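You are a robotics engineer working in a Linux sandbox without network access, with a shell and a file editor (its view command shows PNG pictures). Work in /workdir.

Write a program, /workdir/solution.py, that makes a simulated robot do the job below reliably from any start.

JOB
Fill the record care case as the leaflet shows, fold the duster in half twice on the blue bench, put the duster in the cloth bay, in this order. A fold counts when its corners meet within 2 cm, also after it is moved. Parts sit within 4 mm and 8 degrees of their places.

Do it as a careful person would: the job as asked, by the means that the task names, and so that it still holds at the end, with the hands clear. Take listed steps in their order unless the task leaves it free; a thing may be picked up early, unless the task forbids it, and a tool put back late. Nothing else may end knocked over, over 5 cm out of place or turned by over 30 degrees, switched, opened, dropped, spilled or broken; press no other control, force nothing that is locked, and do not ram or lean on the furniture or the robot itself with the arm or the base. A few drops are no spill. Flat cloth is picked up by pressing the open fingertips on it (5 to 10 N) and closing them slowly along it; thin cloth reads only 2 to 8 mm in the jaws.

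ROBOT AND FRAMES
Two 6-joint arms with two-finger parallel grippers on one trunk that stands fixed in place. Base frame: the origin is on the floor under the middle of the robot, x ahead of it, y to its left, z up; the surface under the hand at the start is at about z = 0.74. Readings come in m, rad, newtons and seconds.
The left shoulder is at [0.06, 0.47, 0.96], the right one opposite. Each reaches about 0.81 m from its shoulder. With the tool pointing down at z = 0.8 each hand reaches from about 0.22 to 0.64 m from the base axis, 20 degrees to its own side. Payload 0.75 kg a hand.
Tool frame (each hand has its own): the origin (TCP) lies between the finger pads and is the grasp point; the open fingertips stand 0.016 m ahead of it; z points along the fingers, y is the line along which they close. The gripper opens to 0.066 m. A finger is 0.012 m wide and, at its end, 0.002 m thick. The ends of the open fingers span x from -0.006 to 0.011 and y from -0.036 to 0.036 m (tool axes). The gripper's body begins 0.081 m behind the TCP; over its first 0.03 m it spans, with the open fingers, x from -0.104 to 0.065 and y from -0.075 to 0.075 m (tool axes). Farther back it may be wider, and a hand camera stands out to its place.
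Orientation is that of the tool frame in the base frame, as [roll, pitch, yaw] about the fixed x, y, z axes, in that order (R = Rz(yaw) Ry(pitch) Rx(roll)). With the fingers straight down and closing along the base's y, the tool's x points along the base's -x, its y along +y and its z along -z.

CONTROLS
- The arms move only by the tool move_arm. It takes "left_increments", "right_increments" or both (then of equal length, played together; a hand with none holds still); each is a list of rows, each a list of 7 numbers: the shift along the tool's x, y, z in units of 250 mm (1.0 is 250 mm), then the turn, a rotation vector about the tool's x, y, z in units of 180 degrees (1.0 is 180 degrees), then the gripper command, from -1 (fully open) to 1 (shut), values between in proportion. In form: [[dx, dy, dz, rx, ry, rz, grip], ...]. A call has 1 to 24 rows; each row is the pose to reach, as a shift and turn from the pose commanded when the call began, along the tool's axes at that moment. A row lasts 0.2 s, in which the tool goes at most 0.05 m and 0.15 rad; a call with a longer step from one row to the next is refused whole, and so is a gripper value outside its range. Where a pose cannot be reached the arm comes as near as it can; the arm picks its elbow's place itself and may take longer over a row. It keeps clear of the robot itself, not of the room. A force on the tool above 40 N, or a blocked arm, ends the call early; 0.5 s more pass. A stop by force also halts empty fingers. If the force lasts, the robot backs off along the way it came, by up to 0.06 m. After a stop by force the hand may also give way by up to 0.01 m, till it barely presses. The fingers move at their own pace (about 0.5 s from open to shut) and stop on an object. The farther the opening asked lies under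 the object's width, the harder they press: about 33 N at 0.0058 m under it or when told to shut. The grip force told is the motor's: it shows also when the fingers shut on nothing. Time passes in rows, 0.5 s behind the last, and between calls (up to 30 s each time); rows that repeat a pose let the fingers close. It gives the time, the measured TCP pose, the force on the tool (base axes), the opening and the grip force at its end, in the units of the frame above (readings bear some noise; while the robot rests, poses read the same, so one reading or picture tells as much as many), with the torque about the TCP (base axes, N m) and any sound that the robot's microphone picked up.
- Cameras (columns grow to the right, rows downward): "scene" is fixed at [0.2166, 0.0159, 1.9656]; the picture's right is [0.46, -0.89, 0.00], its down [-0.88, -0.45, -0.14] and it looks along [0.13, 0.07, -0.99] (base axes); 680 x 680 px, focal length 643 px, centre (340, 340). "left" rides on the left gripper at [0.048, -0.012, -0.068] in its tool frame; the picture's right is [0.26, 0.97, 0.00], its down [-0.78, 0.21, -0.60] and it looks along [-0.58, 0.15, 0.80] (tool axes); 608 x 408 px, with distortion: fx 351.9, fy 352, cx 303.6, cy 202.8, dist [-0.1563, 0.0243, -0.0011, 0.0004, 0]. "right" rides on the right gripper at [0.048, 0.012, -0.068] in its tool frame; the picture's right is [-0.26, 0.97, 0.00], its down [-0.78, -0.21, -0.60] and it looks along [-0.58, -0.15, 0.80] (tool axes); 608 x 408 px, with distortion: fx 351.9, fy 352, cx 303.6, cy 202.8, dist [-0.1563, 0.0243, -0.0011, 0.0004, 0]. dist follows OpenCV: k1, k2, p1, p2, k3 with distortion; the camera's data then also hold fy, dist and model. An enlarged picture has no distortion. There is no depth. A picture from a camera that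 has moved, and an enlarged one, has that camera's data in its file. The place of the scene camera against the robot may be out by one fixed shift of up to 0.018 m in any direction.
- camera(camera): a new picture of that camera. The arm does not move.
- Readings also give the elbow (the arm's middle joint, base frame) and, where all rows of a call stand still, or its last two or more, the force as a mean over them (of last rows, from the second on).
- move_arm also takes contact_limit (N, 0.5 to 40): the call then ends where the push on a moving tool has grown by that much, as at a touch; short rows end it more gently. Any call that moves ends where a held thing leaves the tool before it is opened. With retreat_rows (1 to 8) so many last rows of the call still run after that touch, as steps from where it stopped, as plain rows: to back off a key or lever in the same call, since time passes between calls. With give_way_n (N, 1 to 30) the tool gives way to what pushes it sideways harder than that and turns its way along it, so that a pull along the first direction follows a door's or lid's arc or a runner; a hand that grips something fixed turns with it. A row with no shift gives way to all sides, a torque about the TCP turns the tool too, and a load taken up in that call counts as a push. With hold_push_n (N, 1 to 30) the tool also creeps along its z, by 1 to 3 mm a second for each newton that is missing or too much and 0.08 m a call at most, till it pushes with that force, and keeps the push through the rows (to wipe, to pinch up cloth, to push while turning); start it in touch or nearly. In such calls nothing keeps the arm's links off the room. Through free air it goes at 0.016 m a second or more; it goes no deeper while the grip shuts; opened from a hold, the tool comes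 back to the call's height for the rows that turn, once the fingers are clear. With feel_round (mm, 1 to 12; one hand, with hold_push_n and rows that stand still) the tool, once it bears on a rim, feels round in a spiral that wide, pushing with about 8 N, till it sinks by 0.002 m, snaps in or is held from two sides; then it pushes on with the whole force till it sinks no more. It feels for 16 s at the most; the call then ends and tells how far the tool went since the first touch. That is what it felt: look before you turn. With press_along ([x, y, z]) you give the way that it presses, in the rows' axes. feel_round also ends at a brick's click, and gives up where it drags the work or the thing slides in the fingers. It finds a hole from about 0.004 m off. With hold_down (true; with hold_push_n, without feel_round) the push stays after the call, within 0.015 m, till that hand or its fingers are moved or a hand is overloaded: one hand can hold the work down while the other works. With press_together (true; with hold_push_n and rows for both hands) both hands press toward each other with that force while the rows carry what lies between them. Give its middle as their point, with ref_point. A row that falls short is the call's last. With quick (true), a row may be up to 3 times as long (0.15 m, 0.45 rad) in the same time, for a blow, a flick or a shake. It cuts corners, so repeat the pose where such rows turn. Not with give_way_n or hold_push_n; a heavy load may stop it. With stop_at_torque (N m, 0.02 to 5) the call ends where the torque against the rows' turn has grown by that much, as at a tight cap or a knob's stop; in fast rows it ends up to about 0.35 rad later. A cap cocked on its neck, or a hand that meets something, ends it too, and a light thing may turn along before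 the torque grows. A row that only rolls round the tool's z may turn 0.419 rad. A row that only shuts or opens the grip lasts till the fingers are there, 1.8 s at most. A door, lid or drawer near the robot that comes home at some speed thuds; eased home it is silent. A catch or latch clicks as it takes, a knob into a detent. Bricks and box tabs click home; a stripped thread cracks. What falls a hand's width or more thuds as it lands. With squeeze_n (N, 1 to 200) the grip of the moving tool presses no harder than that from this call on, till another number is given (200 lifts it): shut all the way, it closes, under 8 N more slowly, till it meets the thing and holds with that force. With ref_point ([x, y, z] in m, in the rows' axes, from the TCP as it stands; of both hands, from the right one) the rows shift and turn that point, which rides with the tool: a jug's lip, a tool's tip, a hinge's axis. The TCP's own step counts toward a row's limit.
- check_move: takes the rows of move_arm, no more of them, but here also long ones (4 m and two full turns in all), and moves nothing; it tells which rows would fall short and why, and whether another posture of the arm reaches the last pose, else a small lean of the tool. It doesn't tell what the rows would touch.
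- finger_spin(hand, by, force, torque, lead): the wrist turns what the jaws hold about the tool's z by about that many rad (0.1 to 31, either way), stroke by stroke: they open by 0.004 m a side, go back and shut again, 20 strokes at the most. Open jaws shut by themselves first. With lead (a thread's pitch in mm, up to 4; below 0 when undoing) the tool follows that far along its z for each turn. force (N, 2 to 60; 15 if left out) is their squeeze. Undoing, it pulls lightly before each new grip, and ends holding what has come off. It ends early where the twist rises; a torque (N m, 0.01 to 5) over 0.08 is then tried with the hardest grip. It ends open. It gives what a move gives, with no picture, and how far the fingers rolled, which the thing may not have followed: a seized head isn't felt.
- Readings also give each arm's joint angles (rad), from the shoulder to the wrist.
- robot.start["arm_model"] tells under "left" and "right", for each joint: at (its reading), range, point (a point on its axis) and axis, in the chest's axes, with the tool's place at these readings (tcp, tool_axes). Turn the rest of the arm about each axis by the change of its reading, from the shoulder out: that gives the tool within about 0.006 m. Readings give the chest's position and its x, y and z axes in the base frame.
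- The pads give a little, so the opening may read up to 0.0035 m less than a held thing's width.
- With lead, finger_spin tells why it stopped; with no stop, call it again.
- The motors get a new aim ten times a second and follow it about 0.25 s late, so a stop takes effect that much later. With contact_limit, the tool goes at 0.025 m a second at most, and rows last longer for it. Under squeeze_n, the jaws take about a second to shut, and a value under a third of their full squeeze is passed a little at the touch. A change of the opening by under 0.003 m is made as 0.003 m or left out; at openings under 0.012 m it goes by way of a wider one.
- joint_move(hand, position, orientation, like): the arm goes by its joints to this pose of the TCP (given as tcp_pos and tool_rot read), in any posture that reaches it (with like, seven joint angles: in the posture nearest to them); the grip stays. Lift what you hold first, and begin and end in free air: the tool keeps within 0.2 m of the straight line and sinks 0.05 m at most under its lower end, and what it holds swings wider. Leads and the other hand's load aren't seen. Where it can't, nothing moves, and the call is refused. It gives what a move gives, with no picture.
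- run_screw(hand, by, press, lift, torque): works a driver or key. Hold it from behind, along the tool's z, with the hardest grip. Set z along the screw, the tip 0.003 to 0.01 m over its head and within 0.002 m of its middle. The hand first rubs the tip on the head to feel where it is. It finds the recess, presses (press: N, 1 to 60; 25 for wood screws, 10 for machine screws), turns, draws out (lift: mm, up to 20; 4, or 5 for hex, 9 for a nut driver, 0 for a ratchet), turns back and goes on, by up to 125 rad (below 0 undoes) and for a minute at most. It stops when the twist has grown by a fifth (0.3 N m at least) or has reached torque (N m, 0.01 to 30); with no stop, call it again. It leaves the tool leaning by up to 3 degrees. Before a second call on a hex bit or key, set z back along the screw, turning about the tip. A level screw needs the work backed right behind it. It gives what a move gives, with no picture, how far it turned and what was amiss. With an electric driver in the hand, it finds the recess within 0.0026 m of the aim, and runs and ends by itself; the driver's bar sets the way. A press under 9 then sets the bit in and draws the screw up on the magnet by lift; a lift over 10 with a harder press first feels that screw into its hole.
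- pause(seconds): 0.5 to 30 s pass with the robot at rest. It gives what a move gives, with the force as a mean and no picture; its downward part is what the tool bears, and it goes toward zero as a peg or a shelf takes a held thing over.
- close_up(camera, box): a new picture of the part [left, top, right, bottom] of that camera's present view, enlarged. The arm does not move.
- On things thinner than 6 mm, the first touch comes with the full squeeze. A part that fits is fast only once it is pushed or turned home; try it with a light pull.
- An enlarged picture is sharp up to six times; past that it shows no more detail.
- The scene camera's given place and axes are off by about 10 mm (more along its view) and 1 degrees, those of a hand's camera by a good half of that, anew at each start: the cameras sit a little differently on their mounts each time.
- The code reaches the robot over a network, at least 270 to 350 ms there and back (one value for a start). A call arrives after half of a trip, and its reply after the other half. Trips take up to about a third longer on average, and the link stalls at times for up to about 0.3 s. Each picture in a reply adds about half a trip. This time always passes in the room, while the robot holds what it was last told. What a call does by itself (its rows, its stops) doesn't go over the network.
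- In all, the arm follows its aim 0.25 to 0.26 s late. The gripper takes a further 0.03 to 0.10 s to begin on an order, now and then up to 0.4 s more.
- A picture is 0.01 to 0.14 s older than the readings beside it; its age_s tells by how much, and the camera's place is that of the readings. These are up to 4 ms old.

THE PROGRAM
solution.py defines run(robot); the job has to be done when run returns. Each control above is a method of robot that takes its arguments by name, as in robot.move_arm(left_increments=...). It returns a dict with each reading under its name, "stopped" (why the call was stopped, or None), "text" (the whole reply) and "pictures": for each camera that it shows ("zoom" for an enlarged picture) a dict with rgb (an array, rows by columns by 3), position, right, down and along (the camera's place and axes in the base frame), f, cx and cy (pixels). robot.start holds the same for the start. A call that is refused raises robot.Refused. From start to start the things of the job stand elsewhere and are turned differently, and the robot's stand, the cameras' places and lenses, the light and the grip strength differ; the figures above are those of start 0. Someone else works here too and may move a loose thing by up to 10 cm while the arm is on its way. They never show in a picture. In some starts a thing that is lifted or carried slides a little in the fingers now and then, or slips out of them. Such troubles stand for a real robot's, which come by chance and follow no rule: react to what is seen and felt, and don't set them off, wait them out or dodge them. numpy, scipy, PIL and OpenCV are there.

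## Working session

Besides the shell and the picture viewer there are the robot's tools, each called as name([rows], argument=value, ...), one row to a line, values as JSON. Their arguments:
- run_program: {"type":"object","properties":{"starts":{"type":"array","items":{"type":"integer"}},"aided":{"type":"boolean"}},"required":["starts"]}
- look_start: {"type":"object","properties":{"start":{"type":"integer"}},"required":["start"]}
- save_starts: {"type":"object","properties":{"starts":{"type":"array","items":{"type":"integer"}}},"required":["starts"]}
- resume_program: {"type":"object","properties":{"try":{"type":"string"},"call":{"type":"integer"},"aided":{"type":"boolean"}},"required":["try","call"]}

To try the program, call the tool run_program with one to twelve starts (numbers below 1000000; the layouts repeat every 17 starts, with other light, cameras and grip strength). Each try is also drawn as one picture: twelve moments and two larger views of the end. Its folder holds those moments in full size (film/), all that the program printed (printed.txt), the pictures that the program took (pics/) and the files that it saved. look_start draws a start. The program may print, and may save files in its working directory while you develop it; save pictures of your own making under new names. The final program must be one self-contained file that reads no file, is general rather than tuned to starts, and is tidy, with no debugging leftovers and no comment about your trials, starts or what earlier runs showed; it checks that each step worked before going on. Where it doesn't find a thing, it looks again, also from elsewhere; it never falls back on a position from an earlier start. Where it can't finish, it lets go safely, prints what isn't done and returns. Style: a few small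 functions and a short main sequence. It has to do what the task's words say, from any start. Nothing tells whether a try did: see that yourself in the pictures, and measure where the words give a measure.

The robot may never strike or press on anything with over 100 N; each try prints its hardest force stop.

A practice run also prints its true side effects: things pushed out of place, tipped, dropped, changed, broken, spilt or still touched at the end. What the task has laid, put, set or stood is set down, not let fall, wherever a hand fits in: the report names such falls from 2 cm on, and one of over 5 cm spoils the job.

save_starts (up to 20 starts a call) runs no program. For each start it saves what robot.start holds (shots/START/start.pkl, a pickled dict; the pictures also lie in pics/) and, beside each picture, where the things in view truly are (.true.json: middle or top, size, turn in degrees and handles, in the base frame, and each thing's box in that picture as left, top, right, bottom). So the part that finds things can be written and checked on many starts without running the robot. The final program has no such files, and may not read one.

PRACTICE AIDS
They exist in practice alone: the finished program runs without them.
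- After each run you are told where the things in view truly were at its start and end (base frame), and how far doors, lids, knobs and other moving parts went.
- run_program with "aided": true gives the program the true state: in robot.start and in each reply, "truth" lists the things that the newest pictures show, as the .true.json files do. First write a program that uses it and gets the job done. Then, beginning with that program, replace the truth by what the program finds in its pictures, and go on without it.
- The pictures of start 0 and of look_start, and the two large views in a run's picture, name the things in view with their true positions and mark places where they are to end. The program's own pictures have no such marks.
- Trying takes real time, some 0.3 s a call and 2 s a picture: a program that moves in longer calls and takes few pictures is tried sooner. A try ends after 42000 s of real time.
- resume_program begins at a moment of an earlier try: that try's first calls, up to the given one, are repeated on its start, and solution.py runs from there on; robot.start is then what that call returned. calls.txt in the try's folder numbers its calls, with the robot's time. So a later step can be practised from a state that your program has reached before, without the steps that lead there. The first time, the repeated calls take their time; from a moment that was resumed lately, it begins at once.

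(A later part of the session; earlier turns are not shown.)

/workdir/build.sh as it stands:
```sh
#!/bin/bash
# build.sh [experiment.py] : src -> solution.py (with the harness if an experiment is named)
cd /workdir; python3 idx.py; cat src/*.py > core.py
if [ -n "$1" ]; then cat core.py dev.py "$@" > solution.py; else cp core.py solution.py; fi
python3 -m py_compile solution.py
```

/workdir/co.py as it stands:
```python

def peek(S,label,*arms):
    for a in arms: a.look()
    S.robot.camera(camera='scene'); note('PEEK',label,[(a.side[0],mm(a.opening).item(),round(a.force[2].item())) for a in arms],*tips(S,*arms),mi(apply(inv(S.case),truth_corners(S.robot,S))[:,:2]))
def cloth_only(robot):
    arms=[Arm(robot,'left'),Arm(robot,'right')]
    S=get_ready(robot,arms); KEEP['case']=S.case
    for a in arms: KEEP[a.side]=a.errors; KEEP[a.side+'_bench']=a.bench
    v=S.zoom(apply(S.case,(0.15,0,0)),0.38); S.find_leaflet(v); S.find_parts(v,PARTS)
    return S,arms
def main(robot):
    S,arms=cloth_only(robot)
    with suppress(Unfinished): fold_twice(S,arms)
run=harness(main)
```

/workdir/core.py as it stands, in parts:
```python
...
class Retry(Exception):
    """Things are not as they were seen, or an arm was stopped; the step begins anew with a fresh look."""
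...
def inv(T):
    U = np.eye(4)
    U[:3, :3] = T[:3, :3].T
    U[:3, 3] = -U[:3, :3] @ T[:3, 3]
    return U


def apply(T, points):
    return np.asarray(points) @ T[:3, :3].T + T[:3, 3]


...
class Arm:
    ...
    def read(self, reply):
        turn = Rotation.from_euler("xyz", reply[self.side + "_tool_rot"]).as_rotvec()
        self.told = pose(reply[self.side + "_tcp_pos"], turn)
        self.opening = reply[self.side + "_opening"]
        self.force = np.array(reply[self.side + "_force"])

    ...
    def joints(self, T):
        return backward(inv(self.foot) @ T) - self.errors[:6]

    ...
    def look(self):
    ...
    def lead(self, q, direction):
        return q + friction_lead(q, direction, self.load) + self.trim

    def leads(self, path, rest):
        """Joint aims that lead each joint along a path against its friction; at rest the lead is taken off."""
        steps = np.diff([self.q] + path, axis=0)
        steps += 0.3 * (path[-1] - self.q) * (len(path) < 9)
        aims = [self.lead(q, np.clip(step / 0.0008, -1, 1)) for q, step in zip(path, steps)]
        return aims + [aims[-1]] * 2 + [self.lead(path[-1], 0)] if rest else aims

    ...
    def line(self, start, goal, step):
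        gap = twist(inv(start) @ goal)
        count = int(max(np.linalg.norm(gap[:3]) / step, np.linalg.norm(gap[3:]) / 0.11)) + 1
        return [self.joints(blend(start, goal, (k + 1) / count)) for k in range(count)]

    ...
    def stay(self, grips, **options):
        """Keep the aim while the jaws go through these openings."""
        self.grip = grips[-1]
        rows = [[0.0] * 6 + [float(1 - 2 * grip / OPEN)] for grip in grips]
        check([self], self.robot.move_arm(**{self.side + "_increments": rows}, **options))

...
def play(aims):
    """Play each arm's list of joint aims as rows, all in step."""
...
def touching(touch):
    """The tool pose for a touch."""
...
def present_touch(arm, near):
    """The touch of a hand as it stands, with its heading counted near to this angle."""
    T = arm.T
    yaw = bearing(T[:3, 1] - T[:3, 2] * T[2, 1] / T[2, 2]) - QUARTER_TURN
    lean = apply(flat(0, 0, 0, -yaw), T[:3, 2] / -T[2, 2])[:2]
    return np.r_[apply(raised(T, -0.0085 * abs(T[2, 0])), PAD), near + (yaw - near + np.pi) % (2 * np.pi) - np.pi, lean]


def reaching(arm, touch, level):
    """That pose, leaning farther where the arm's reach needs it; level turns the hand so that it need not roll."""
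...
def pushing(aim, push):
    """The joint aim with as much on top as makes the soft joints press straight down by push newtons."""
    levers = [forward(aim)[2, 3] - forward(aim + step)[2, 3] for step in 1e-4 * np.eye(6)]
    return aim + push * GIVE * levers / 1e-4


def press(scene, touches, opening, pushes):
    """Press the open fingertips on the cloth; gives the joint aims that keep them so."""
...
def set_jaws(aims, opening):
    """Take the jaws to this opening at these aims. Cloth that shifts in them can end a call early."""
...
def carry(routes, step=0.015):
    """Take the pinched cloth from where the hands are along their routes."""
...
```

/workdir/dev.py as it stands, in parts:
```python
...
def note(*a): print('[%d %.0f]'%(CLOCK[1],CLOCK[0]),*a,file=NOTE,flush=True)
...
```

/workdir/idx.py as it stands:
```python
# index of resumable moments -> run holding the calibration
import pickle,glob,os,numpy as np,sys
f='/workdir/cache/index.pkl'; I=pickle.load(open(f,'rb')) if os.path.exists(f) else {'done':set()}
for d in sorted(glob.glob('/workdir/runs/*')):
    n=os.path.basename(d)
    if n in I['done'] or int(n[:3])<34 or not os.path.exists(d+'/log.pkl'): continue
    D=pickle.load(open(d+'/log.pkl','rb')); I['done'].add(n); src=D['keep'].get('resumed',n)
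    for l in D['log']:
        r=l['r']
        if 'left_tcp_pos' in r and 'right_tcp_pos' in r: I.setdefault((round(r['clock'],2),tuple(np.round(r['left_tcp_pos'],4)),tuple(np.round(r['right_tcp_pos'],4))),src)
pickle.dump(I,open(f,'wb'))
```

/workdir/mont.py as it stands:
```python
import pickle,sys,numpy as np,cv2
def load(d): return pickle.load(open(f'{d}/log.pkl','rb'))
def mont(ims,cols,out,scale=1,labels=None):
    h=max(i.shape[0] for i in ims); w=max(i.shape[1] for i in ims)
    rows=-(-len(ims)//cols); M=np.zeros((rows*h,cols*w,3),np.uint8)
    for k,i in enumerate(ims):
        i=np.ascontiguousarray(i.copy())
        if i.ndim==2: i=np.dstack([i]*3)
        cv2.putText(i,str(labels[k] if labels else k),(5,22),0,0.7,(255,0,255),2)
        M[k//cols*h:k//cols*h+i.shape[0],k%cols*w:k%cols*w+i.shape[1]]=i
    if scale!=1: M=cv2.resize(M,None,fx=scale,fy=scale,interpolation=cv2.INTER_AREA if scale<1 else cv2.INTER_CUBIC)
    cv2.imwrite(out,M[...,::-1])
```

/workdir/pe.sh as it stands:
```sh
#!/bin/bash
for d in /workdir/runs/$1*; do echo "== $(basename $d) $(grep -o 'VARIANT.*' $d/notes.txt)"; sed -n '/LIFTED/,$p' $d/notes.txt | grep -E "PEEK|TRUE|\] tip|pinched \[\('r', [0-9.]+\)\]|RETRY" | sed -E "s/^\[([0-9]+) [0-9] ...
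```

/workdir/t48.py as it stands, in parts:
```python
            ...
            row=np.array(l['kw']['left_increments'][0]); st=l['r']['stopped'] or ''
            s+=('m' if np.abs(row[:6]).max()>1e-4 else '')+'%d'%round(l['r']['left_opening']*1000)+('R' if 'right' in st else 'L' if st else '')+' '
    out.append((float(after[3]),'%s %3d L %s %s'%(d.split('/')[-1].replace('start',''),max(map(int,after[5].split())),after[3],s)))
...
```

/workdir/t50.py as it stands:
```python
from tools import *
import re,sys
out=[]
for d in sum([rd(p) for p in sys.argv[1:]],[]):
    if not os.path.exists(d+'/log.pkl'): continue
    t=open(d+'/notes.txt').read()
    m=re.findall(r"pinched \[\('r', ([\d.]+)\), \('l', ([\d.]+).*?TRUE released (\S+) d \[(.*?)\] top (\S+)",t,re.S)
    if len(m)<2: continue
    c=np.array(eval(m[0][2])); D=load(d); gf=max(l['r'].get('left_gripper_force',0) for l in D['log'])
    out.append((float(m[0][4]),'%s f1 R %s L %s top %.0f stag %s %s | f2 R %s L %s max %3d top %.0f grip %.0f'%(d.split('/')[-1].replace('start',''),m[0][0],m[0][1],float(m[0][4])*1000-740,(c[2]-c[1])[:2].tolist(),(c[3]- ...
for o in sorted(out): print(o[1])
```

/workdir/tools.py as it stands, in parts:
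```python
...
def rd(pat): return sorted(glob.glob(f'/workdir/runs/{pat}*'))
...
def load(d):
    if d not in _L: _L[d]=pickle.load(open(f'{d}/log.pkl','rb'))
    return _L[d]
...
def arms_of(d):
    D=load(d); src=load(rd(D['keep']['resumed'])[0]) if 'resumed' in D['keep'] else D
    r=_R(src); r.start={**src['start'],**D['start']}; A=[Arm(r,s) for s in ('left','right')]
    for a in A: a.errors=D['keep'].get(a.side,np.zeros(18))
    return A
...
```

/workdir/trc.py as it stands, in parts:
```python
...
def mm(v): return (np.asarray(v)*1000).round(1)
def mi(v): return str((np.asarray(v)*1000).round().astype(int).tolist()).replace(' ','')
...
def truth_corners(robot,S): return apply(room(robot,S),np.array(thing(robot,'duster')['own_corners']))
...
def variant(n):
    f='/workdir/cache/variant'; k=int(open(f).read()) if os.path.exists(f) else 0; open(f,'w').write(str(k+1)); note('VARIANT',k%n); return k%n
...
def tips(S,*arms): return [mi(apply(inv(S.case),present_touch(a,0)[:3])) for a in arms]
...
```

```bash
cd /workdir; cat > t51.py <<'E'
from tools import *
import re,sys
out=[];X=[]
for d in sum([rd(p) for p in sys.argv[1:]],[]):
    if not os.path.exists(d+'/log.pkl'): continue
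    t=open(d+'/notes.txt').read()
    m=re.findall(r"\[(\d+) \d+\] pressed \[\('r'[^\n]*'l'.*?\[(\d+) \d+\] pinched \[\('r', ([\d.]+)\), \('l', ([\d.]+).*?LIFTED (\S+) (\S+) (\S+).*?\[(\d+) \d+\] TRUE released (\S+) d \[(.*?)\] top (\S+)",t,re.S)
    if len(m)<2: continue
    D=load(d); L,R=arms_of(d); case=D['keep']['case']; n=int(m[0][0]); C=D['keep']['corners']
    ks=[k for k in C if k<n]
    if not ks: continue
    c=apply(inv(case),C[max(ks)])*1000; e=apply(inv(case),C[int(m[0][7])])*1000
    def tip(n):
        l=[l for l in D['log'] if l['n']<=n and l['call']=='move_arm'][-1]; R.read(l['r']); L.read(l['r'])
        return [apply(inv(case),present_touch(a,1.57)[:3])*1000 for a in (R,L)]
    r,l=tip(n)
    end=[x['n'] for x in D['log'] if x['n']>int(m[0][1]) and x['call']=='move_arm' and x['r']['left_opening']>0.005][0]-1; r2,l2=tip(end)
    sk=((e[2]-e[1])[0]+(e[3]-e[0])[0])/2; sy=(e[2]-e[1])[1]-(e[3]-e[0])[1]
    if abs(sk)>8: continue
    h=np.array(eval(m[0][6])); w=np.linalg.norm((np.array(eval(m[0][4]))-eval(m[0][5]))[:2])
    v=[r[0]-c[1:3,0].mean(),l[0]-c[[0,3],0].mean(),r[1]-c[1:3,1].mean(),c[[0,3],1].mean()-l[1],r2[2],l2[2],np.linalg.norm((r2-l2)[:2])-w,(e[1,1]-e[0,1])-(r2[1]-l2[1]),float(m[0][2])]
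    X.append(v+[sk,sy,float(m[1][3]),float(m[1][2])])
    out.append((sk+sy/2,'%s sk %4.1f sy %4.1f | Rx %4.1f Lx %4.1f in %2.0f %2.0f endz %2.0f %2.0f dw %2.0f rot %3.0f R %.1f'%(d.split('/')[-1].replace('start','').ljust(8),sk,sy,*v)+' | R %s L %s %d'%(m[1][2],m[1][3],max(map(int,m[1][9].split())))))
for o in sorted(out): print(o[1])
print(np.corrcoef(np.array(X).T)[-4:].round(2))
E
python3 t51.py 126 127 136 143 144 146 147
```

```text
144_116  sk -3.5 sy -5.0 | Rx  0.9 Lx  1.6 in 11 13 endz  7  5 dw -1 rot  -1 R 1.6 | R 2.1 L 3.0 5
144_124  sk -2.5 sy -4.0 | Rx  0.1 Lx  3.0 in 11 11 endz  9  5 dw  3 rot  -1 R 1.5 | R 1.9 L 1.9 94
144_121  sk -2.0 sy -4.0 | Rx -0.8 Lx -1.2 in 10 12 endz  6  8 dw -1 rot   5 R 1.6 | R 1.6 L 3.3 16
146_135  sk -2.0 sy -3.0 | Rx -5.1 Lx -3.4 in 11 13 endz  9  6 dw  2 rot  -4 R 1.7 | R 1.7 L 2.9 4
127_75   sk -2.0 sy -2.0 | Rx -0.6 Lx  1.9 in 14 11 endz  9  7 dw -2 rot  -0 R 1.8 | R 1.8 L 2.9 15
143_108  sk -2.5 sy -1.0 | Rx -0.2 Lx  1.5 in 11 12 endz  9  8 dw -0 rot  -0 R 1.8 | R 1.6 L 3.0 5
143_104  sk -2.0 sy -2.0 | Rx  0.2 Lx  1.4 in 13 12 endz  9  6 dw -1 rot  -1 R 1.8 | R 1.8 L 3.4 4
127_70   sk -2.0 sy -2.0 | Rx  1.3 Lx  2.2 in 14 11 endz 11  4 dw  2 rot  -5 R 1.6 | R 1.6 L 3.0 7
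126_62   sk -2.0 sy -2.0 | Rx -4.1 Lx  2.3 in 14 11 endz 10  5 dw  0 rot  -1 R 1.7 | R 1.7 L 4.0 4
126_60   sk -2.5 sy  1.0 | Rx -0.8 Lx  1.9 in 13 11 endz 10  5 dw -3 rot  -3 R 1.7 | R 3.6 L 2.6 9
147_1702 sk -2.0 sy  0.0 | Rx -1.4 Lx  0.9 in 11 11 endz 10  8 dw -0 rot  -0 R 1.9 | R 2.3 L 3.2 5
143_106  sk -1.5 sy -1.0 | Rx -0.2 Lx -0.1 in 13 11 endz  7  7 dw -0 rot  -0 R 1.8 | R 1.6 L 4.6 6
144_127  sk -1.5 sy  0.0 | Rx -0.6 Lx  3.4 in 11 12 endz  8  8 dw  1 rot   1 R 1.9 | R 2.1 L 2.9 9
143_107  sk -1.5 sy  0.0 | Rx -0.9 Lx  2.4 in 11 12 endz  6  6 dw  1 rot  -3 R 1.7 | R 1.8 L 2.8 6
143_109  sk -1.5 sy -0.0 | Rx -1.9 Lx  5.8 in 11 11 endz  9  8 dw -1 rot  -2 R 1.5 | R 1.5 L 3.0 5
147_1707 sk -1.0 sy  0.0 | Rx -4.5 Lx  3.0 in 11 12 endz  8  7 dw -1 rot  -1 R 2.0 | R 1.7 L 3.0 6
144_126  sk -1.0 sy  0.0 | Rx -1.6 Lx  2.4 in  8 12 endz  8  6 dw  0 rot  -2 R 1.6 | R 1.6 L 3.0 46
136_88   sk -1.0 sy  1.0 | Rx -1.3 Lx  1.2 in 13 12 endz  7  5 dw  2 rot  -2 R 1.8 | R 1.7 L 7.8 147
136_81   sk -1.0 sy  1.0 | Rx -0.2 Lx  1.2 in 14 11 endz 10  4 dw  2 rot  -3 R 1.8 | R 1.8 L 2.6 18
127_74   sk -1.0 sy  1.0 | Rx  0.5 Lx  2.4 in 13 11 endz  9  7 dw -0 rot  -0 R 1.6 | R 2.2 L 3.1 3
143_113  sk -1.0 sy  1.0 | Rx  0.5 Lx  5.8 in 13 11 endz 10  6 dw -1 rot  -3 R 1.6 | R 1.6 L 3.3 8
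136_85   sk -0.0 sy -0.0 | Rx -1.3 Lx  0.9 in 14 12 endz  9  6 dw -0 rot   2 R 1.8 | R 2.1 L 1.8 89
144_123  sk -0.5 sy  1.0 | Rx -0.7 Lx  0.3 in 10 12 endz  9  6 dw  1 rot  -1 R 1.8 | R 1.8 L 5.3 8
127_67   sk -0.5 sy  1.0 | Rx -1.3 Lx  2.9 in 13 12 endz 10  4 dw -0 rot  -5 R 1.7 | R 1.7 L 3.1 8
144_122  sk -0.5 sy  1.0 | Rx  0.9 Lx  2.5 in 11 11 endz  6  3 dw  1 rot  -1 R 1.6 | R 1.6 L 3.2 4
136_78   sk -0.5 sy  1.0 | Rx -1.8 Lx  2.5 in 13 13 endz 10  4 dw -1 rot  -1 R 1.9 | R 2.2 L 3.0 45
127_71   sk -0.5 sy  1.0 | Rx -0.0 Lx  2.7 in 14  9 endz  9  8 dw -1 rot  -1 R 1.9 | R 2.4 L 4.3 4
146_132  sk -0.0 sy  1.0 | Rx -3.9 Lx -2.5 in 12 10 endz  8  6 dw  2 rot  -2 R 1.7 | R 2.3 L 3.4 4
143_111  sk -0.0 sy  1.0 | Rx -0.4 Lx  2.9 in 12 11 endz  9  5 dw -1 rot  -2 R 1.6 | R 2.3 L 3.4 4
126_65   sk  0.0 sy  1.0 | Rx -1.3 Lx  1.7 in 13 11 endz  9  4 dw  2 rot  -8 R 2.0 | R 2.4 L 3.7 5
136_83   sk -0.0 sy  1.0 | Rx -0.8 Lx  3.1 in 13 11 endz  8  7 dw  0 rot  -3 R 1.9 | R 2.0 L 3.4 47
147_1706 sk -0.5 sy  2.0 | Rx -0.9 Lx  1.8 in 12 11 endz 10  6 dw -1 rot  -1 R 1.6 | R 1.6 L 2.2 37
126_64   sk -0.0 sy  2.0 | Rx -1.5 Lx  1.6 in 14 11 endz  9  4 dw  1 rot  -3 R 1.9 | R 2.2 L 3.3 3
143_114  sk -0.5 sy  3.0 | Rx  0.1 Lx  1.7 in 11 11 endz  8  5 dw  4 rot  -3 R 1.9 | R 2.9 L 3.5 4
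126_61   sk  0.0 sy  2.0 | Rx -1.1 Lx -0.9 in 14 11 endz  9  6 dw  3 rot  -0 R 1.7 | R 1.7 L 3.1 18
144_125  sk  0.0 sy  2.0 | Rx -0.9 Lx  0.2 in 11 11 endz  7  6 dw -1 rot  -5 R 1.6 | R 2.4 L 3.0 3
143_115  sk -0.5 sy  3.0 | Rx  1.2 Lx  4.0 in 11 11 endz 10  7 dw -2 rot  -3 R 1.8 | R 2.2 L 3.0 4
144_118  sk  0.5 sy  2.0 | Rx  1.0 Lx  1.8 in 10 11 endz 10  5 dw  1 rot  -0 R 1.9 | R 2.3 L 2.5 8
146_130  sk -0.0 sy  3.0 | Rx -4.7 Lx -1.1 in 10 11 endz  8  6 dw -1 rot  -3 R 1.6 | R 1.6 L 2.8 8
147_1704 sk  0.0 sy  3.0 | Rx -1.0 Lx  1.3 in 11 12 endz  7  5 dw -1 rot  -2 R 1.5 | R 2.3 L 2.7 15
146_128  sk  1.0 sy  3.0 | Rx -3.5 Lx -1.7 in 10 10 endz 11  5 dw  4 rot   1 R 1.8 | R 2.1 L 2.4 5
136_82   sk  1.0 sy  3.0 | Rx -1.3 Lx  0.4 in 13 12 endz 10  6 dw -2 rot  -4 R 1.7 | R 1.8 L 2.7 55
143_110  sk  0.5 sy  4.0 | Rx -1.2 Lx  0.5 in 11 12 endz  8 10 dw -2 rot   1 R 1.5 | R 2.3 L 2.7 9
143_105  sk  0.5 sy  4.0 | Rx -0.9 Lx  0.8 in 12 12 endz 10  6 dw -2 rot  -3 R 1.8 | R 2.4 L 2.6 50
144_117  sk  1.0 sy  4.0 | Rx -0.2 Lx  1.4 in 11 11 endz  8  7 dw -1 rot  -0 R 1.5 | R 1.5 L 2.3 7
147_1701 sk  1.0 sy  4.0 | Rx -1.4 Lx  1.0 in 10 13 endz  9  7 dw -2 rot  -0 R 1.7 | R 2.0 L 2.9 25
146_131  sk  1.0 sy  5.0 | Rx -3.0 Lx -1.3 in  9 12 endz  7  4 dw  1 rot  -4 R 1.6 | R 1.6 L 1.8 199
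136_86   sk  1.5 sy  4.0 | Rx -1.7 Lx  2.2 in 14 10 endz  9  6 dw  0 rot  -2 R 1.8 | R 2.2 L 2.4 5
144_119  sk  1.5 sy  4.0 | Rx -0.3 Lx  1.0 in 10 12 endz  8  4 dw  2 rot   1 R 1.6 | R 2.2 L 1.9 115
147_1708 sk  1.5 sy  4.0 | Rx -1.3 Lx  3.2 in 10 12 endz  7  6 dw -0 rot  -3 R 1.6 | R 1.8 L 1.8 161
146_133  sk  1.5 sy  4.0 | Rx -1.7 Lx -1.3 in  9 13 endz  8  4 dw  1 rot  -3 R 1.5 | R 1.5 L 1.9 163
143_112  sk  1.0 sy  7.0 | Rx -0.6 Lx  2.6 in 10 12 endz  7  6 dw -0 rot  -3 R 1.7 | R 2.2 L 2.6 8
144_120  sk  2.5 sy  5.0 | Rx  0.7 Lx  4.3 in 11 11 endz  8  9 dw -1 rot  -3 R 1.7 | R 2.2 L 1.7 100
[[-0.09 -0.1  -0.22 -0.1  -0.11 -0.04  0.01 -0.13 -0.07  1.    0.88 -0.33  0.07]
 [-0.03 -0.   -0.25 -0.09 -0.09 -0.01 -0.08 -0.21 -0.06  0.88  1.   -0.27  0.22]
 [ 0.   -0.01  0.29 -0.02 -0.14  0.04  0.17 -0.02  0.32 -0.33 -0.27  1.   -0.07]
 [ 0.16  0.06  0.13 -0.22  0.11  0.04 -0.08 -0.08  0.3   0.07  0.22 -0.07  1.  ]]
```

```bash
cd /workdir; cat > e65.py <<'E'

SECOND_FOLD=SECOND_FOLD._replace(insets=(0.0145,0.012),pushes=(25,12))
def stroke(arm,touch,creep,push,first):
    path=[arm.joints(reaching(arm,t,True)) for t in np.linspace(touch,touch+creep,11)]
    if not np.any(creep): return [first]*11
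    way=np.clip((path[-1]-path[0])/0.008,-1,1); way[1]=1
    return [pushing(arm.lead(q,way),push) for q in path]
def brief(S,label,*arms):
    S.robot.camera(camera='scene'); c=apply(inv(S.case),truth_corners(S.robot,S))[:,:2]
    note('PEEK',label,[(a.side[0],mm(a.opening).item(),round(a.force[2].item())) for a in arms],*tips(S,*arms),'far',mi(c[0]),mi(c[3]-c[0]),'near',mi(c[1]),mi(c[2]-c[1]))
_pinch=pinch; TRIAL=[0]; V=[]
def pinch(scene,touches,opening,pushes,creep=0):
    if opening<0.042: return _pinch(scene,touches,opening,pushes,creep)
    right,left=touches
    if not V: V.append(variant(2))
    creep=np.zeros(6)
    if V[0]==0: creep[0]=opening/2
    else: touches={a:t+(0,0,0,0,0,0.012) for a,t in touches.items()}
    aims=press(scene,touches,opening,pushes)
    rows={a:stroke(a,t,creep,p,aims[a]) for (a,t),p in zip(touches.items(),pushes)}
    for k in [*range(11),10]: set_jaws({a:rows[a][k] for a in rows},opening*(1-k/10))
    carry({arm: [present_touch(arm, touch[3]) + (0, 0, 0.01, 0, 0, 0)] for arm, touch in touches.items()}, 0.004)
    left.look(); brief(scene,'shut',left,right); TRIAL[0]+=1
    if TRIAL[0]>=3: return
    down={a:a.leads(a.line(a.T,reaching(a,t+creep,True),0.003)[-3:],False) for a,t in touches.items()}
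    down={a:d+[pushing(d[-1],p*s) for s in (0.5,1,1)] for (a,d),p in zip(down.items(),pushes)}; play(down)
    rows={a:stroke(a,t+creep,-1.2*creep,p,down[a][-1]) for (a,t),p in zip(touches.items(),pushes)}
    for k in range(1,11): set_jaws({a:rows[a][k] for a in rows},1.2*opening*k/10)
    raise Retry('trial')
E
./build.sh trc.py co.py e65.py; python3 - <<'E'
from core import *
print(touching(np.r_[0,0,0,1.57,-0.25,0.012])[2,1])
E
```

```text
0.011293352382251102
```

run_program(starts=[1702,1704,1706,1707,1708,1701], aided=true)

```text
start 1702: the program ran to its end; ended at 605 s after 252 calls; force stops 0; side effects: none; picture: runs/148_start1702/film.png
truly, at the start (base frame, m): wash bottle middle [0.595, -0.103, 0.788], turned -98.0 degrees; stylus fluid bottle middle [0.651, -0.127, 0.771], turned -69.0 degrees; stylus brush middle [0.581, -0.349, 0.761], turned -61.0 degrees; record weight middle [0.64, -0.028, 0.762], turned -97.0 degrees; single adapter middle [0.561, -0.18, 0.754], turned -74.0 degrees; bubble level middle [0.638, -0.187, 0.753], turned -108.0 degrees; record brush middle [0.568, 0.007, 0.755], turned -88.0 degrees; spare stylus pod middle [0.586, -0.261, 0.756], turned -70.0 degrees; duster middle [0.47, 0.271, 0.742], its own corners [[0.301, 0.39, 0.741], [0.341, 0.115, 0.741], [0.637, 0.146, 0.741], [0.594, 0.439, 0.741]], 98% lying open; blue bench top [0.625, 0.1, 0.74], turned -90.0 degrees; cloth bay top [0.4, -0.071, 0.746], turned -90.0 degrees; record care case middle [0.4, -0.155, 0.755], turned -90.0 degrees
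truly, at the end (base frame, m): wash bottle middle [0.595, -0.103, 0.788], turned -98.0 degrees; stylus fluid bottle middle [0.651, -0.127, 0.771], turned -69.0 degrees; stylus brush middle [0.581, -0.349, 0.761], turned -61.0 degrees; record weight middle [0.64, -0.028, 0.762], turned -97.0 degrees; single adapter middle [0.561, -0.18, 0.754], turned -74.0 degrees; bubble level middle [0.638, -0.187, 0.753], turned -108.0 degrees; record brush middle [0.568, 0.007, 0.755], turned -88.0 degrees; spare stylus pod middle [0.586, -0.261, 0.756], turned -70.0 degrees; duster middle [0.351, 0.116, 0.75], its own corners [[0.277, 0.174, 0.741], [0.283, 0.222, 0.741], [0.272, 0.1, 0.741], [0.422, 0.116, 0.741]], 30% lying open; blue bench top [0.625, 0.1, 0.74], turned -90.0 degrees; cloth bay top [0.4, -0.071, 0.746], turned -90.0 degrees

start 1704: the program ran to its end; ended at 632 s after 277 calls; force stops 10, the hardest at 45 N; side effects: none; picture: runs/148_start1704/film.png
truly, at the start (base frame, m): wash bottle middle [0.652, -0.155, 0.788], turned -71.0 degrees; stylus fluid bottle middle [0.706, -0.163, 0.771], turned -68.0 degrees; stylus brush middle [0.587, -0.321, 0.761], turned -76.0 degrees; record weight middle [0.635, -0.062, 0.762], turned -55.0 degrees; single adapter middle [0.554, -0.172, 0.754], turned -95.0 degrees; record brush middle [0.542, -0.004, 0.755], turned -98.0 degrees; spare stylus pod middle [0.63, -0.255, 0.756], turned -56.0 degrees; duster middle [0.47, 0.271, 0.742], its own corners [[0.301, 0.39, 0.741], [0.341, 0.115, 0.741], [0.637, 0.146, 0.741], [0.594, 0.438, 0.741]], 98% lying open; blue bench top [0.625, 0.1, 0.74], turned -90.0 degrees; cloth bay top [0.4, -0.071, 0.746], turned -90.0 degrees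; record care case middle [0.4, -0.155, 0.755], turned -90.0 degrees
truly, at the end (base frame, m): wash bottle middle [0.652, -0.155, 0.788], turned -71.0 degrees; stylus fluid bottle middle [0.706, -0.163, 0.771], turned -68.0 degrees; stylus brush middle [0.587, -0.321, 0.761], turned -76.0 degrees; record weight middle [0.635, -0.062, 0.762], turned -55.0 degrees; single adapter middle [0.554, -0.172, 0.754], turned -95.0 degrees; bubble level middle [0.549, -0.273, 0.753], turned -105.0 degrees; record brush middle [0.542, -0.004, 0.755], turned -98.0 degrees; spare stylus pod middle [0.63, -0.255, 0.756], turned -56.0 degrees; duster middle [0.334, 0.135, 0.744], its own corners [[0.28, 0.226, 0.741], [0.263, 0.204, 0.741], [0.229, 0.151, 0.735], [0.229, 0.146, 0.735]], 31% lying open; blue bench top [0.625, 0.1, 0.74], turned -90.0 degrees; cloth bay top [0.4, -0.071, 0.746], turned -90.0 degrees

start 1706: the program ran to its end; ended at 600 s after 261 calls; force stops 0; side effects: none; picture: runs/148_start1706/film.png
truly, at the start (base frame, m): wash bottle middle [0.654, -0.119, 0.788], turned -104.0 degrees; stylus fluid bottle middle [0.691, -0.204, 0.771], turned -108.0 degrees; stylus brush middle [0.551, -0.305, 0.761], turned -102.0 degrees; record weight middle [0.633, -0.049, 0.762], turned -87.0 degrees; single adapter middle [0.566, -0.147, 0.754], turned -69.0 degrees; bubble level middle [0.608, -0.239, 0.753], turned -111.0 degrees; record brush middle [0.545, -0.042, 0.755], turned -100.0 degrees; spare stylus pod middle [0.548, -0.225, 0.756], turned -54.0 degrees; duster middle [0.47, 0.271, 0.742], its own corners [[0.301, 0.39, 0.741], [0.341, 0.115, 0.741], [0.637, 0.146, 0.741], [0.594, 0.438, 0.741]], 98% lying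 open; blue bench top [0.625, 0.1, 0.74], turned -90.0 degrees; cloth bay top [0.4, -0.071, 0.746], turned -90.0 degrees; record care case middle [0.4, -0.155, 0.755], turned -90.0 degrees
truly, at the end (base frame, m): wash bottle middle [0.654, -0.119, 0.788], turned -104.0 degrees; stylus fluid bottle middle [0.691, -0.204, 0.771], turned -108.0 degrees; stylus brush middle [0.551, -0.305, 0.761], turned -102.0 degrees; record weight middle [0.633, -0.049, 0.762], turned -87.0 degrees; single adapter middle [0.566, -0.147, 0.754], turned -69.0 degrees; bubble level middle [0.608, -0.239, 0.753], turned -111.0 degrees; record brush middle [0.545, -0.042, 0.755], turned -100.0 degrees; spare stylus pod middle [0.548, -0.225, 0.756], turned -54.0 degrees; duster middle [0.344, 0.152, 0.742], its own corners [[0.27, 0.213, 0.741], [0.285, 0.231, 0.743], [0.268, 0.225, 0.742], [0.269, 0.216, 0.741]], 27% lying open; blue bench top [0.625, 0.1, 0.74], turned -90.0 degrees; cloth bay top [0.4, -0.071, 0.746], turned -90.0 degrees

start 1707: the program ran to its end; ended at 610 s after 259 calls; force stops 1, the hardest at 49 N; side effects: none; picture: runs/148_start1707/film.png
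truly, at the start (base frame, m): wash bottle middle [0.683, -0.301, 0.788], turned -70.0 degrees; stylus fluid bottle middle [0.623, -0.301, 0.771], turned -59.0 degrees; stylus brush middle [0.65, -0.492, 0.761], turned -99.0 degrees; record weight middle [0.635, -0.212, 0.762], turned -78.0 degrees; single adapter middle [0.541, -0.311, 0.754], turned -95.0 degrees; bubble level middle [0.613, -0.451, 0.753], turned -89.0 degrees; record brush middle [0.543, -0.22, 0.755], turned -88.0 degrees; spare stylus pod middle [0.684, -0.413, 0.756], turned -61.0 degrees; duster middle [0.47, 0.071, 0.742], its own corners [[0.301, 0.19, 0.741], [0.341, -0.085, 0.741], [0.637, -0.054, 0.741], [0.594, 0.238, 0.741]], 98% lying open; blue bench top [0.625, -0.1, 0.74], turned -90.0 degrees; cloth bay top [0.4, -0.271, 0.746], turned -90.0 degrees; record care case middle [0.4, -0.355, 0.755], turned -90.0 degrees
truly, at the end (base frame, m): wash bottle middle [0.683, -0.301, 0.788], turned -70.0 degrees; stylus fluid bottle middle [0.623, -0.301, 0.771], turned -59.0 degrees; stylus brush middle [0.65, -0.492, 0.761], turned -99.0 degrees; record weight middle [0.635, -0.212, 0.762], turned -78.0 degrees; single adapter middle [0.541, -0.311, 0.754], turned -95.0 degrees; bubble level middle [0.613, -0.451, 0.753], turned -89.0 degrees; record brush middle [0.543, -0.22, 0.755], turned -88.0 degrees; spare stylus pod middle [0.684, -0.413, 0.756], turned -61.0 degrees; duster middle [0.347, 0.151, 0.743], its own corners [[0.281, 0.219, 0.741], [0.285, 0.227, 0.743], [0.272, 0.222, 0.742], [0.274, 0.216, 0.741]], 27% lying open; blue bench top [0.625, -0.1, 0.74], turned -90.0 degrees; cloth bay top [0.4, -0.271, 0.746], turned -90.0 degrees; record care case middle [0.4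, -0.355, 0.755], turned -90.0 degrees

start 1708: the program ran to its end; ended at 591 s after 270 calls; force stops 7, the hardest at 56 N; side effects: none; picture: runs/148_start1708/film.png
truly, at the start (base frame, m): wash bottle middle [0.616, -0.142, 0.788], turned -70.0 degrees; stylus fluid bottle middle [0.6, -0.244, 0.771], turned -57.0 degrees; record weight middle [0.55, -0.088, 0.762], turned -85.0 degrees; single adapter middle [0.551, -0.167, 0.754], turned -82.0 degrees; bubble level middle [0.548, -0.248, 0.753], turned -85.0 degrees; record brush middle [0.567, 0.009, 0.755], turned -91.0 degrees; spare stylus pod middle [0.62, -0.322, 0.756], turned -108.0 degrees; duster middle [0.47, 0.271, 0.742], its own corners [[0.301, 0.39, 0.741], [0.341, 0.115, 0.741], [0.637, 0.146, 0.741], [0.594, 0.438, 0.741]], 98% lying open; blue bench top [0.625, 0.1, 0.74], turned -90.0 degrees; cloth bay top [0.4, -0.071, 0.746], turned -90.0 degrees; record care case middle [0.4, -0.155, 0.755], turned -90.0 degrees; leaflet middle [0.765, -0.087, 0.873], turned -93.0 degrees
truly, at the end (base frame, m): wash bottle middle [0.616, -0.142, 0.788], turned -70.0 degrees; stylus fluid bottle middle [0.6, -0.244, 0.771], turned -57.0 degrees; stylus brush middle [0.507, -0.371, 0.761], turned -93.0 degrees; record weight middle [0.55, -0.088, 0.762], turned -85.0 degrees; single adapter middle [0.551, -0.167, 0.754], turned -82.0 degrees; bubble level middle [0.548, -0.248, 0.753], turned -85.0 degrees; record brush middle [0.567, 0.009, 0.755], turned -91.0 degrees; spare stylus pod middle [0.62, -0.322, 0.756], turned -108.0 degrees; duster middle [0.332, 0.136, 0.744], its own corners [[0.283, 0.234, 0.741], [0.266, 0.21, 0.741], [0.22, 0.122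, 0.73], [0.222, 0.118, 0.731]], 32% lying open; blue bench top [0.625, 0.1, 0.74], turned -90.0 degrees; cloth bay top [0.4, -0.071, 0.746], turned -90.0 degrees

start 1701: the program ran to its end; ended at 583 s after 262 calls; force stops 0; side effects: none; picture: runs/148_start1701/film.png
truly, at the start (base frame, m): wash bottle middle [0.651, -0.145, 0.788], turned -109.0 degrees; stylus fluid bottle middle [0.596, -0.24, 0.771], turned -86.0 degrees; stylus brush middle [0.539, -0.373, 0.761], turned -102.0 degrees; record weight middle [0.619, -0.073, 0.762], turned -94.0 degrees; single adapter middle [0.542, -0.129, 0.754], turned -108.0 degrees; bubble level middle [0.643, -0.209, 0.753], turned -93.0 degrees; record brush middle [0.581, 0.018, 0.755], turned -45.0 degrees; spare stylus pod middle [0.547, -0.258, 0.756], turned -78.0 degrees; duster middle [0.47, 0.271, 0.742], its own corners [[0.301, 0.39, 0.741], [0.341, 0.115, 0.741], [0.637, 0.146, 0.741], [0.594, 0.438, 0.741]], 98% lying open; blue bench top [0.625, 0.1, 0.74], turned -90.0 degrees; cloth bay top [0.4, -0.071, 0.746], turned -90.0 degrees; record care case middle [0.4, -0.155, 0.755], turned -90.0 degrees
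truly, at the end (base frame, m): wash bottle middle [0.651, -0.145, 0.788], turned -109.0 degrees; stylus fluid bottle middle [0.596, -0.24, 0.771], turned -86.0 degrees; stylus brush middle [0.539, -0.373, 0.761], turned -102.0 degrees; record weight middle [0.619, -0.073, 0.762], turned -94.0 degrees; single adapter middle [0.542, -0.129, 0.754], turned -108.0 degrees; bubble level middle [0.643, -0.209, 0.753], turned -93.0 degrees; record brush middle [0.581, 0.018, 0.755], turned -45.0 degrees; spare stylus pod middle [0.547, -0.258, 0.756], turned -78.0 degrees; duster middle [0.347, 0.152, 0.742], its own corners [[0.275, 0.216, 0.741], [0.281, 0.225, 0.742], [0.269, 0.223, 0.741], [0.27, 0.212, 0.741]], 27% lying open; blue bench top [0.625, 0.1, 0.74], turned -90.0 degrees; cloth bay top [0.4, -0.071, 0.746], turned -90.0 degrees
```

```bash
cd /workdir; ./pe.sh 148 | grep -v "Retrytrial"
```

```text
== 148_start1701 VARIANT 0
107 released [[183,371,2],[-115,366,2],[-114,369,1],[185,368,1]] d [298 297 4 3 300 299] top 0.748
138 PEEK shut [l 1.8 -3 r 2.0 0] [51,356,8] [50,236,7] far [185,365] [3,-3] near [-83,359] [-1,0]
158 released [[169,373,2],[-115,360,2],[-120,358,1],[175,369,1]] d [284 289 7 5 290 295] top 0.753
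187 PEEK shut [l 2.3 -2 r 2.0 0] [44,352,8] [44,233,5] far [157,376] [18,-13] near [-86,359] [-2,0]
207 released [[148,384,2],[-124,358,2],[-127,358,1],[163,371,1]] d [273 276 20 3 287 290] top 0.756
239 PEEK shut [l 2.5 -2 r 2.2 -1] [37,353,9] [37,236,8] far [159,361] [11,-10] near [-73,375] [-19,-6]
255 released [[-125,371,1],[-119,380,2],[-131,378,1],[-130,367,1]] d [11 9 6 12 17 11] top 0.754
== 148_start1702 VARIANT 0
104 released [[185,369,2],[-113,369,1],[-115,367,1],[184,367,1]] d [298 300 2 3 297 299] top 0.75
133 PEEK shut [l 5.0 -1 r 1.7 -1] [53,357,9] [46,234,3] far [187,357] [0,0] near [-78,365] [-3,1]
153 released [[171,379,2],[-113,355,2],[-115,356,1],[172,379,1]] d [285 287 1 2 286 288] top 0.752
181 PEEK shut [l 3.2 -2 r 1.7 -1] [45,352,13] [52,236,10] far [178,370] [0,0] near [-65,375] [-19,-10]
201 released [[167,383,2],[-103,357,1],[-121,344,1],[165,384,1]] d [271 291 2 22 269 289] top 0.754
229 PEEK shut [l 8.6 0 r 1.7 -2] [44,351,13] [58,235,10] far [173,371] [-2,1] near [-75,352] [-16,-9]
245 released [[-123,329,1],[-117,377,1],[-128,255,1],[22,271,1]] d [ 48 74 156 122 175 151] top 0.78
== 148_start1704 VARIANT 1
107 released [[180,372,2],[-117,369,2],[-117,369,1],[181,369,1]] d [297 297 3 1 298 298] top 0.748
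137 PEEK shut [l 1.9 -1 r 1.5 -1] [34,357,10] [32,235,9] far [136,390] [41,-30] near [-100,363] [-16,-10]
164 released [[151,389,1],[-107,370,2],[-115,366,1],[183,364,1]] d [259 267 41 9 290 298] top 0.76
195 PEEK shut [l 3.0 -3 r 2.7 0] [36,358,8] [30,238,7] far [149,380] [17,-14] near [-81,381] [-15,-6]
218 released [[165,382,2],[-102,380,2],[-114,376,1],[181,366,1]] d [267 279 23 13 283 295] top 0.758
246 PEEK shut [l 9.9 -1 r 2.7 -1] [36,363,12] [30,242,14] far [153,372] [15,-16] near [-89,377] [-9,-1]
262 released [[-120,381,1],[-137,359,1],[-171,306,-5],[-171,301,-5]] d [28 91 95 63 67 5] top 0.764
== 148_start1706 VARIANT 0
108 released [[178,376,2],[-120,369,1],[-121,368,1],[177,374,1]] d [298 299 2 1 297 298] top 0.751
138 PEEK shut [l 2.9 -2 r 1.6 -2] [47,361,10] [44,240,7] far [178,369] [0,0] near [-84,372] [-3,0]
158 released [[164,380,2],[-107,367,2],[-112,367,1],[168,379,1]] d [271 276 4 5 275 280] top 0.756
189 PEEK shut [l 2.7 -2 r 1.6 0] [46,355,9] [46,237,6] far [162,377] [7,-3] near [-72,371] [-16,-4]
209 released [[163,383,2],[-111,343,2],[-121,337,1],[164,383,1]] d [277 288 1 12 278 289] top 0.759
238 PEEK shut [l 2.7 0 r 2.2 -1] [43,348,11] [59,234,5] far [172,369] [0,1] near [-69,359] [-19,-8]
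254 released [[-130,368,1],[-115,386,3],[-132,380,2],[-131,371,1]] d [24 12 3 18 22 9] top 0.754
== 148_start1707 VARIANT 1
105 released [[183,560,2],[-116,557,1],[-116,557,1],[182,558,1]] d [299 299 2 0 298 298] top 0.75
137 PEEK shut [l 5.3 -2 r 2.1 -1] [34,546,8] [31,424,5] far [167,551] [2,0] near [-93,563] [-2,0]
157 released [[182,552,2],[-110,563,2],[-111,563,1],[183,551,1]] d [292 293 2 1 293 294] top 0.751
186 PEEK shut [l 3.1 -1 r 3.0 0] [34,546,7] [26,424,7] far [169,547] [0,0] near [-91,561] [-4,0]
207 released [[184,545,2],[-110,564,2],[-112,564,1],[185,545,1]] d [295 297 1 2 296 298] top 0.749
236 PEEK shut [l 3.1 -3 r 1.8 -2] [37,544,9] [21,422,6] far [169,543] [2,-1] near [-74,569] [-17,-3]
252 released [[-119,574,1],[-115,582,3],[-128,577,2],[-126,571,1]] d [ 9 10 8 14 16 6] top 0.757
== 148_start1708 VARIANT 1
106 released [[183,371,2],[-115,368,1],[-114,371,1],[184,370,1]] d [298 297 2 3 299 298] top 0.743
136 PEEK shut [l 1.8 -1 r 1.6 0] [37,357,9] [31,235,6] far [166,366] [15,-11] near [-96,360] [-14,-7]
156 released [[175,373,3],[-104,361,2],[-107,362,1],[189,363,1]] d [279 282 17 3 293 296] top 0.756
187 PEEK shut [l 9.9 -1 r 1.6 0] [43,357,9] [40,233,7] far [162,365] [13,-8] near [-90,364] [-2,2]
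211 released [[181,361,2],[-103,368,2],[-105,370,1],[192,354,1]] d [284 286 13 3 295 297] top 0.756
239 PEEK shut [l 9.9 -1 r 1.8 -3] [46,354,14] [29,237,11] far [166,366] [11,-7] near [-87,379] [2,2]
255 released [[-117,389,1],[-134,365,1],[-180,277,-10],[-178,273,-9]] d [ 29 129 131 100 102 5] top 0.765
```

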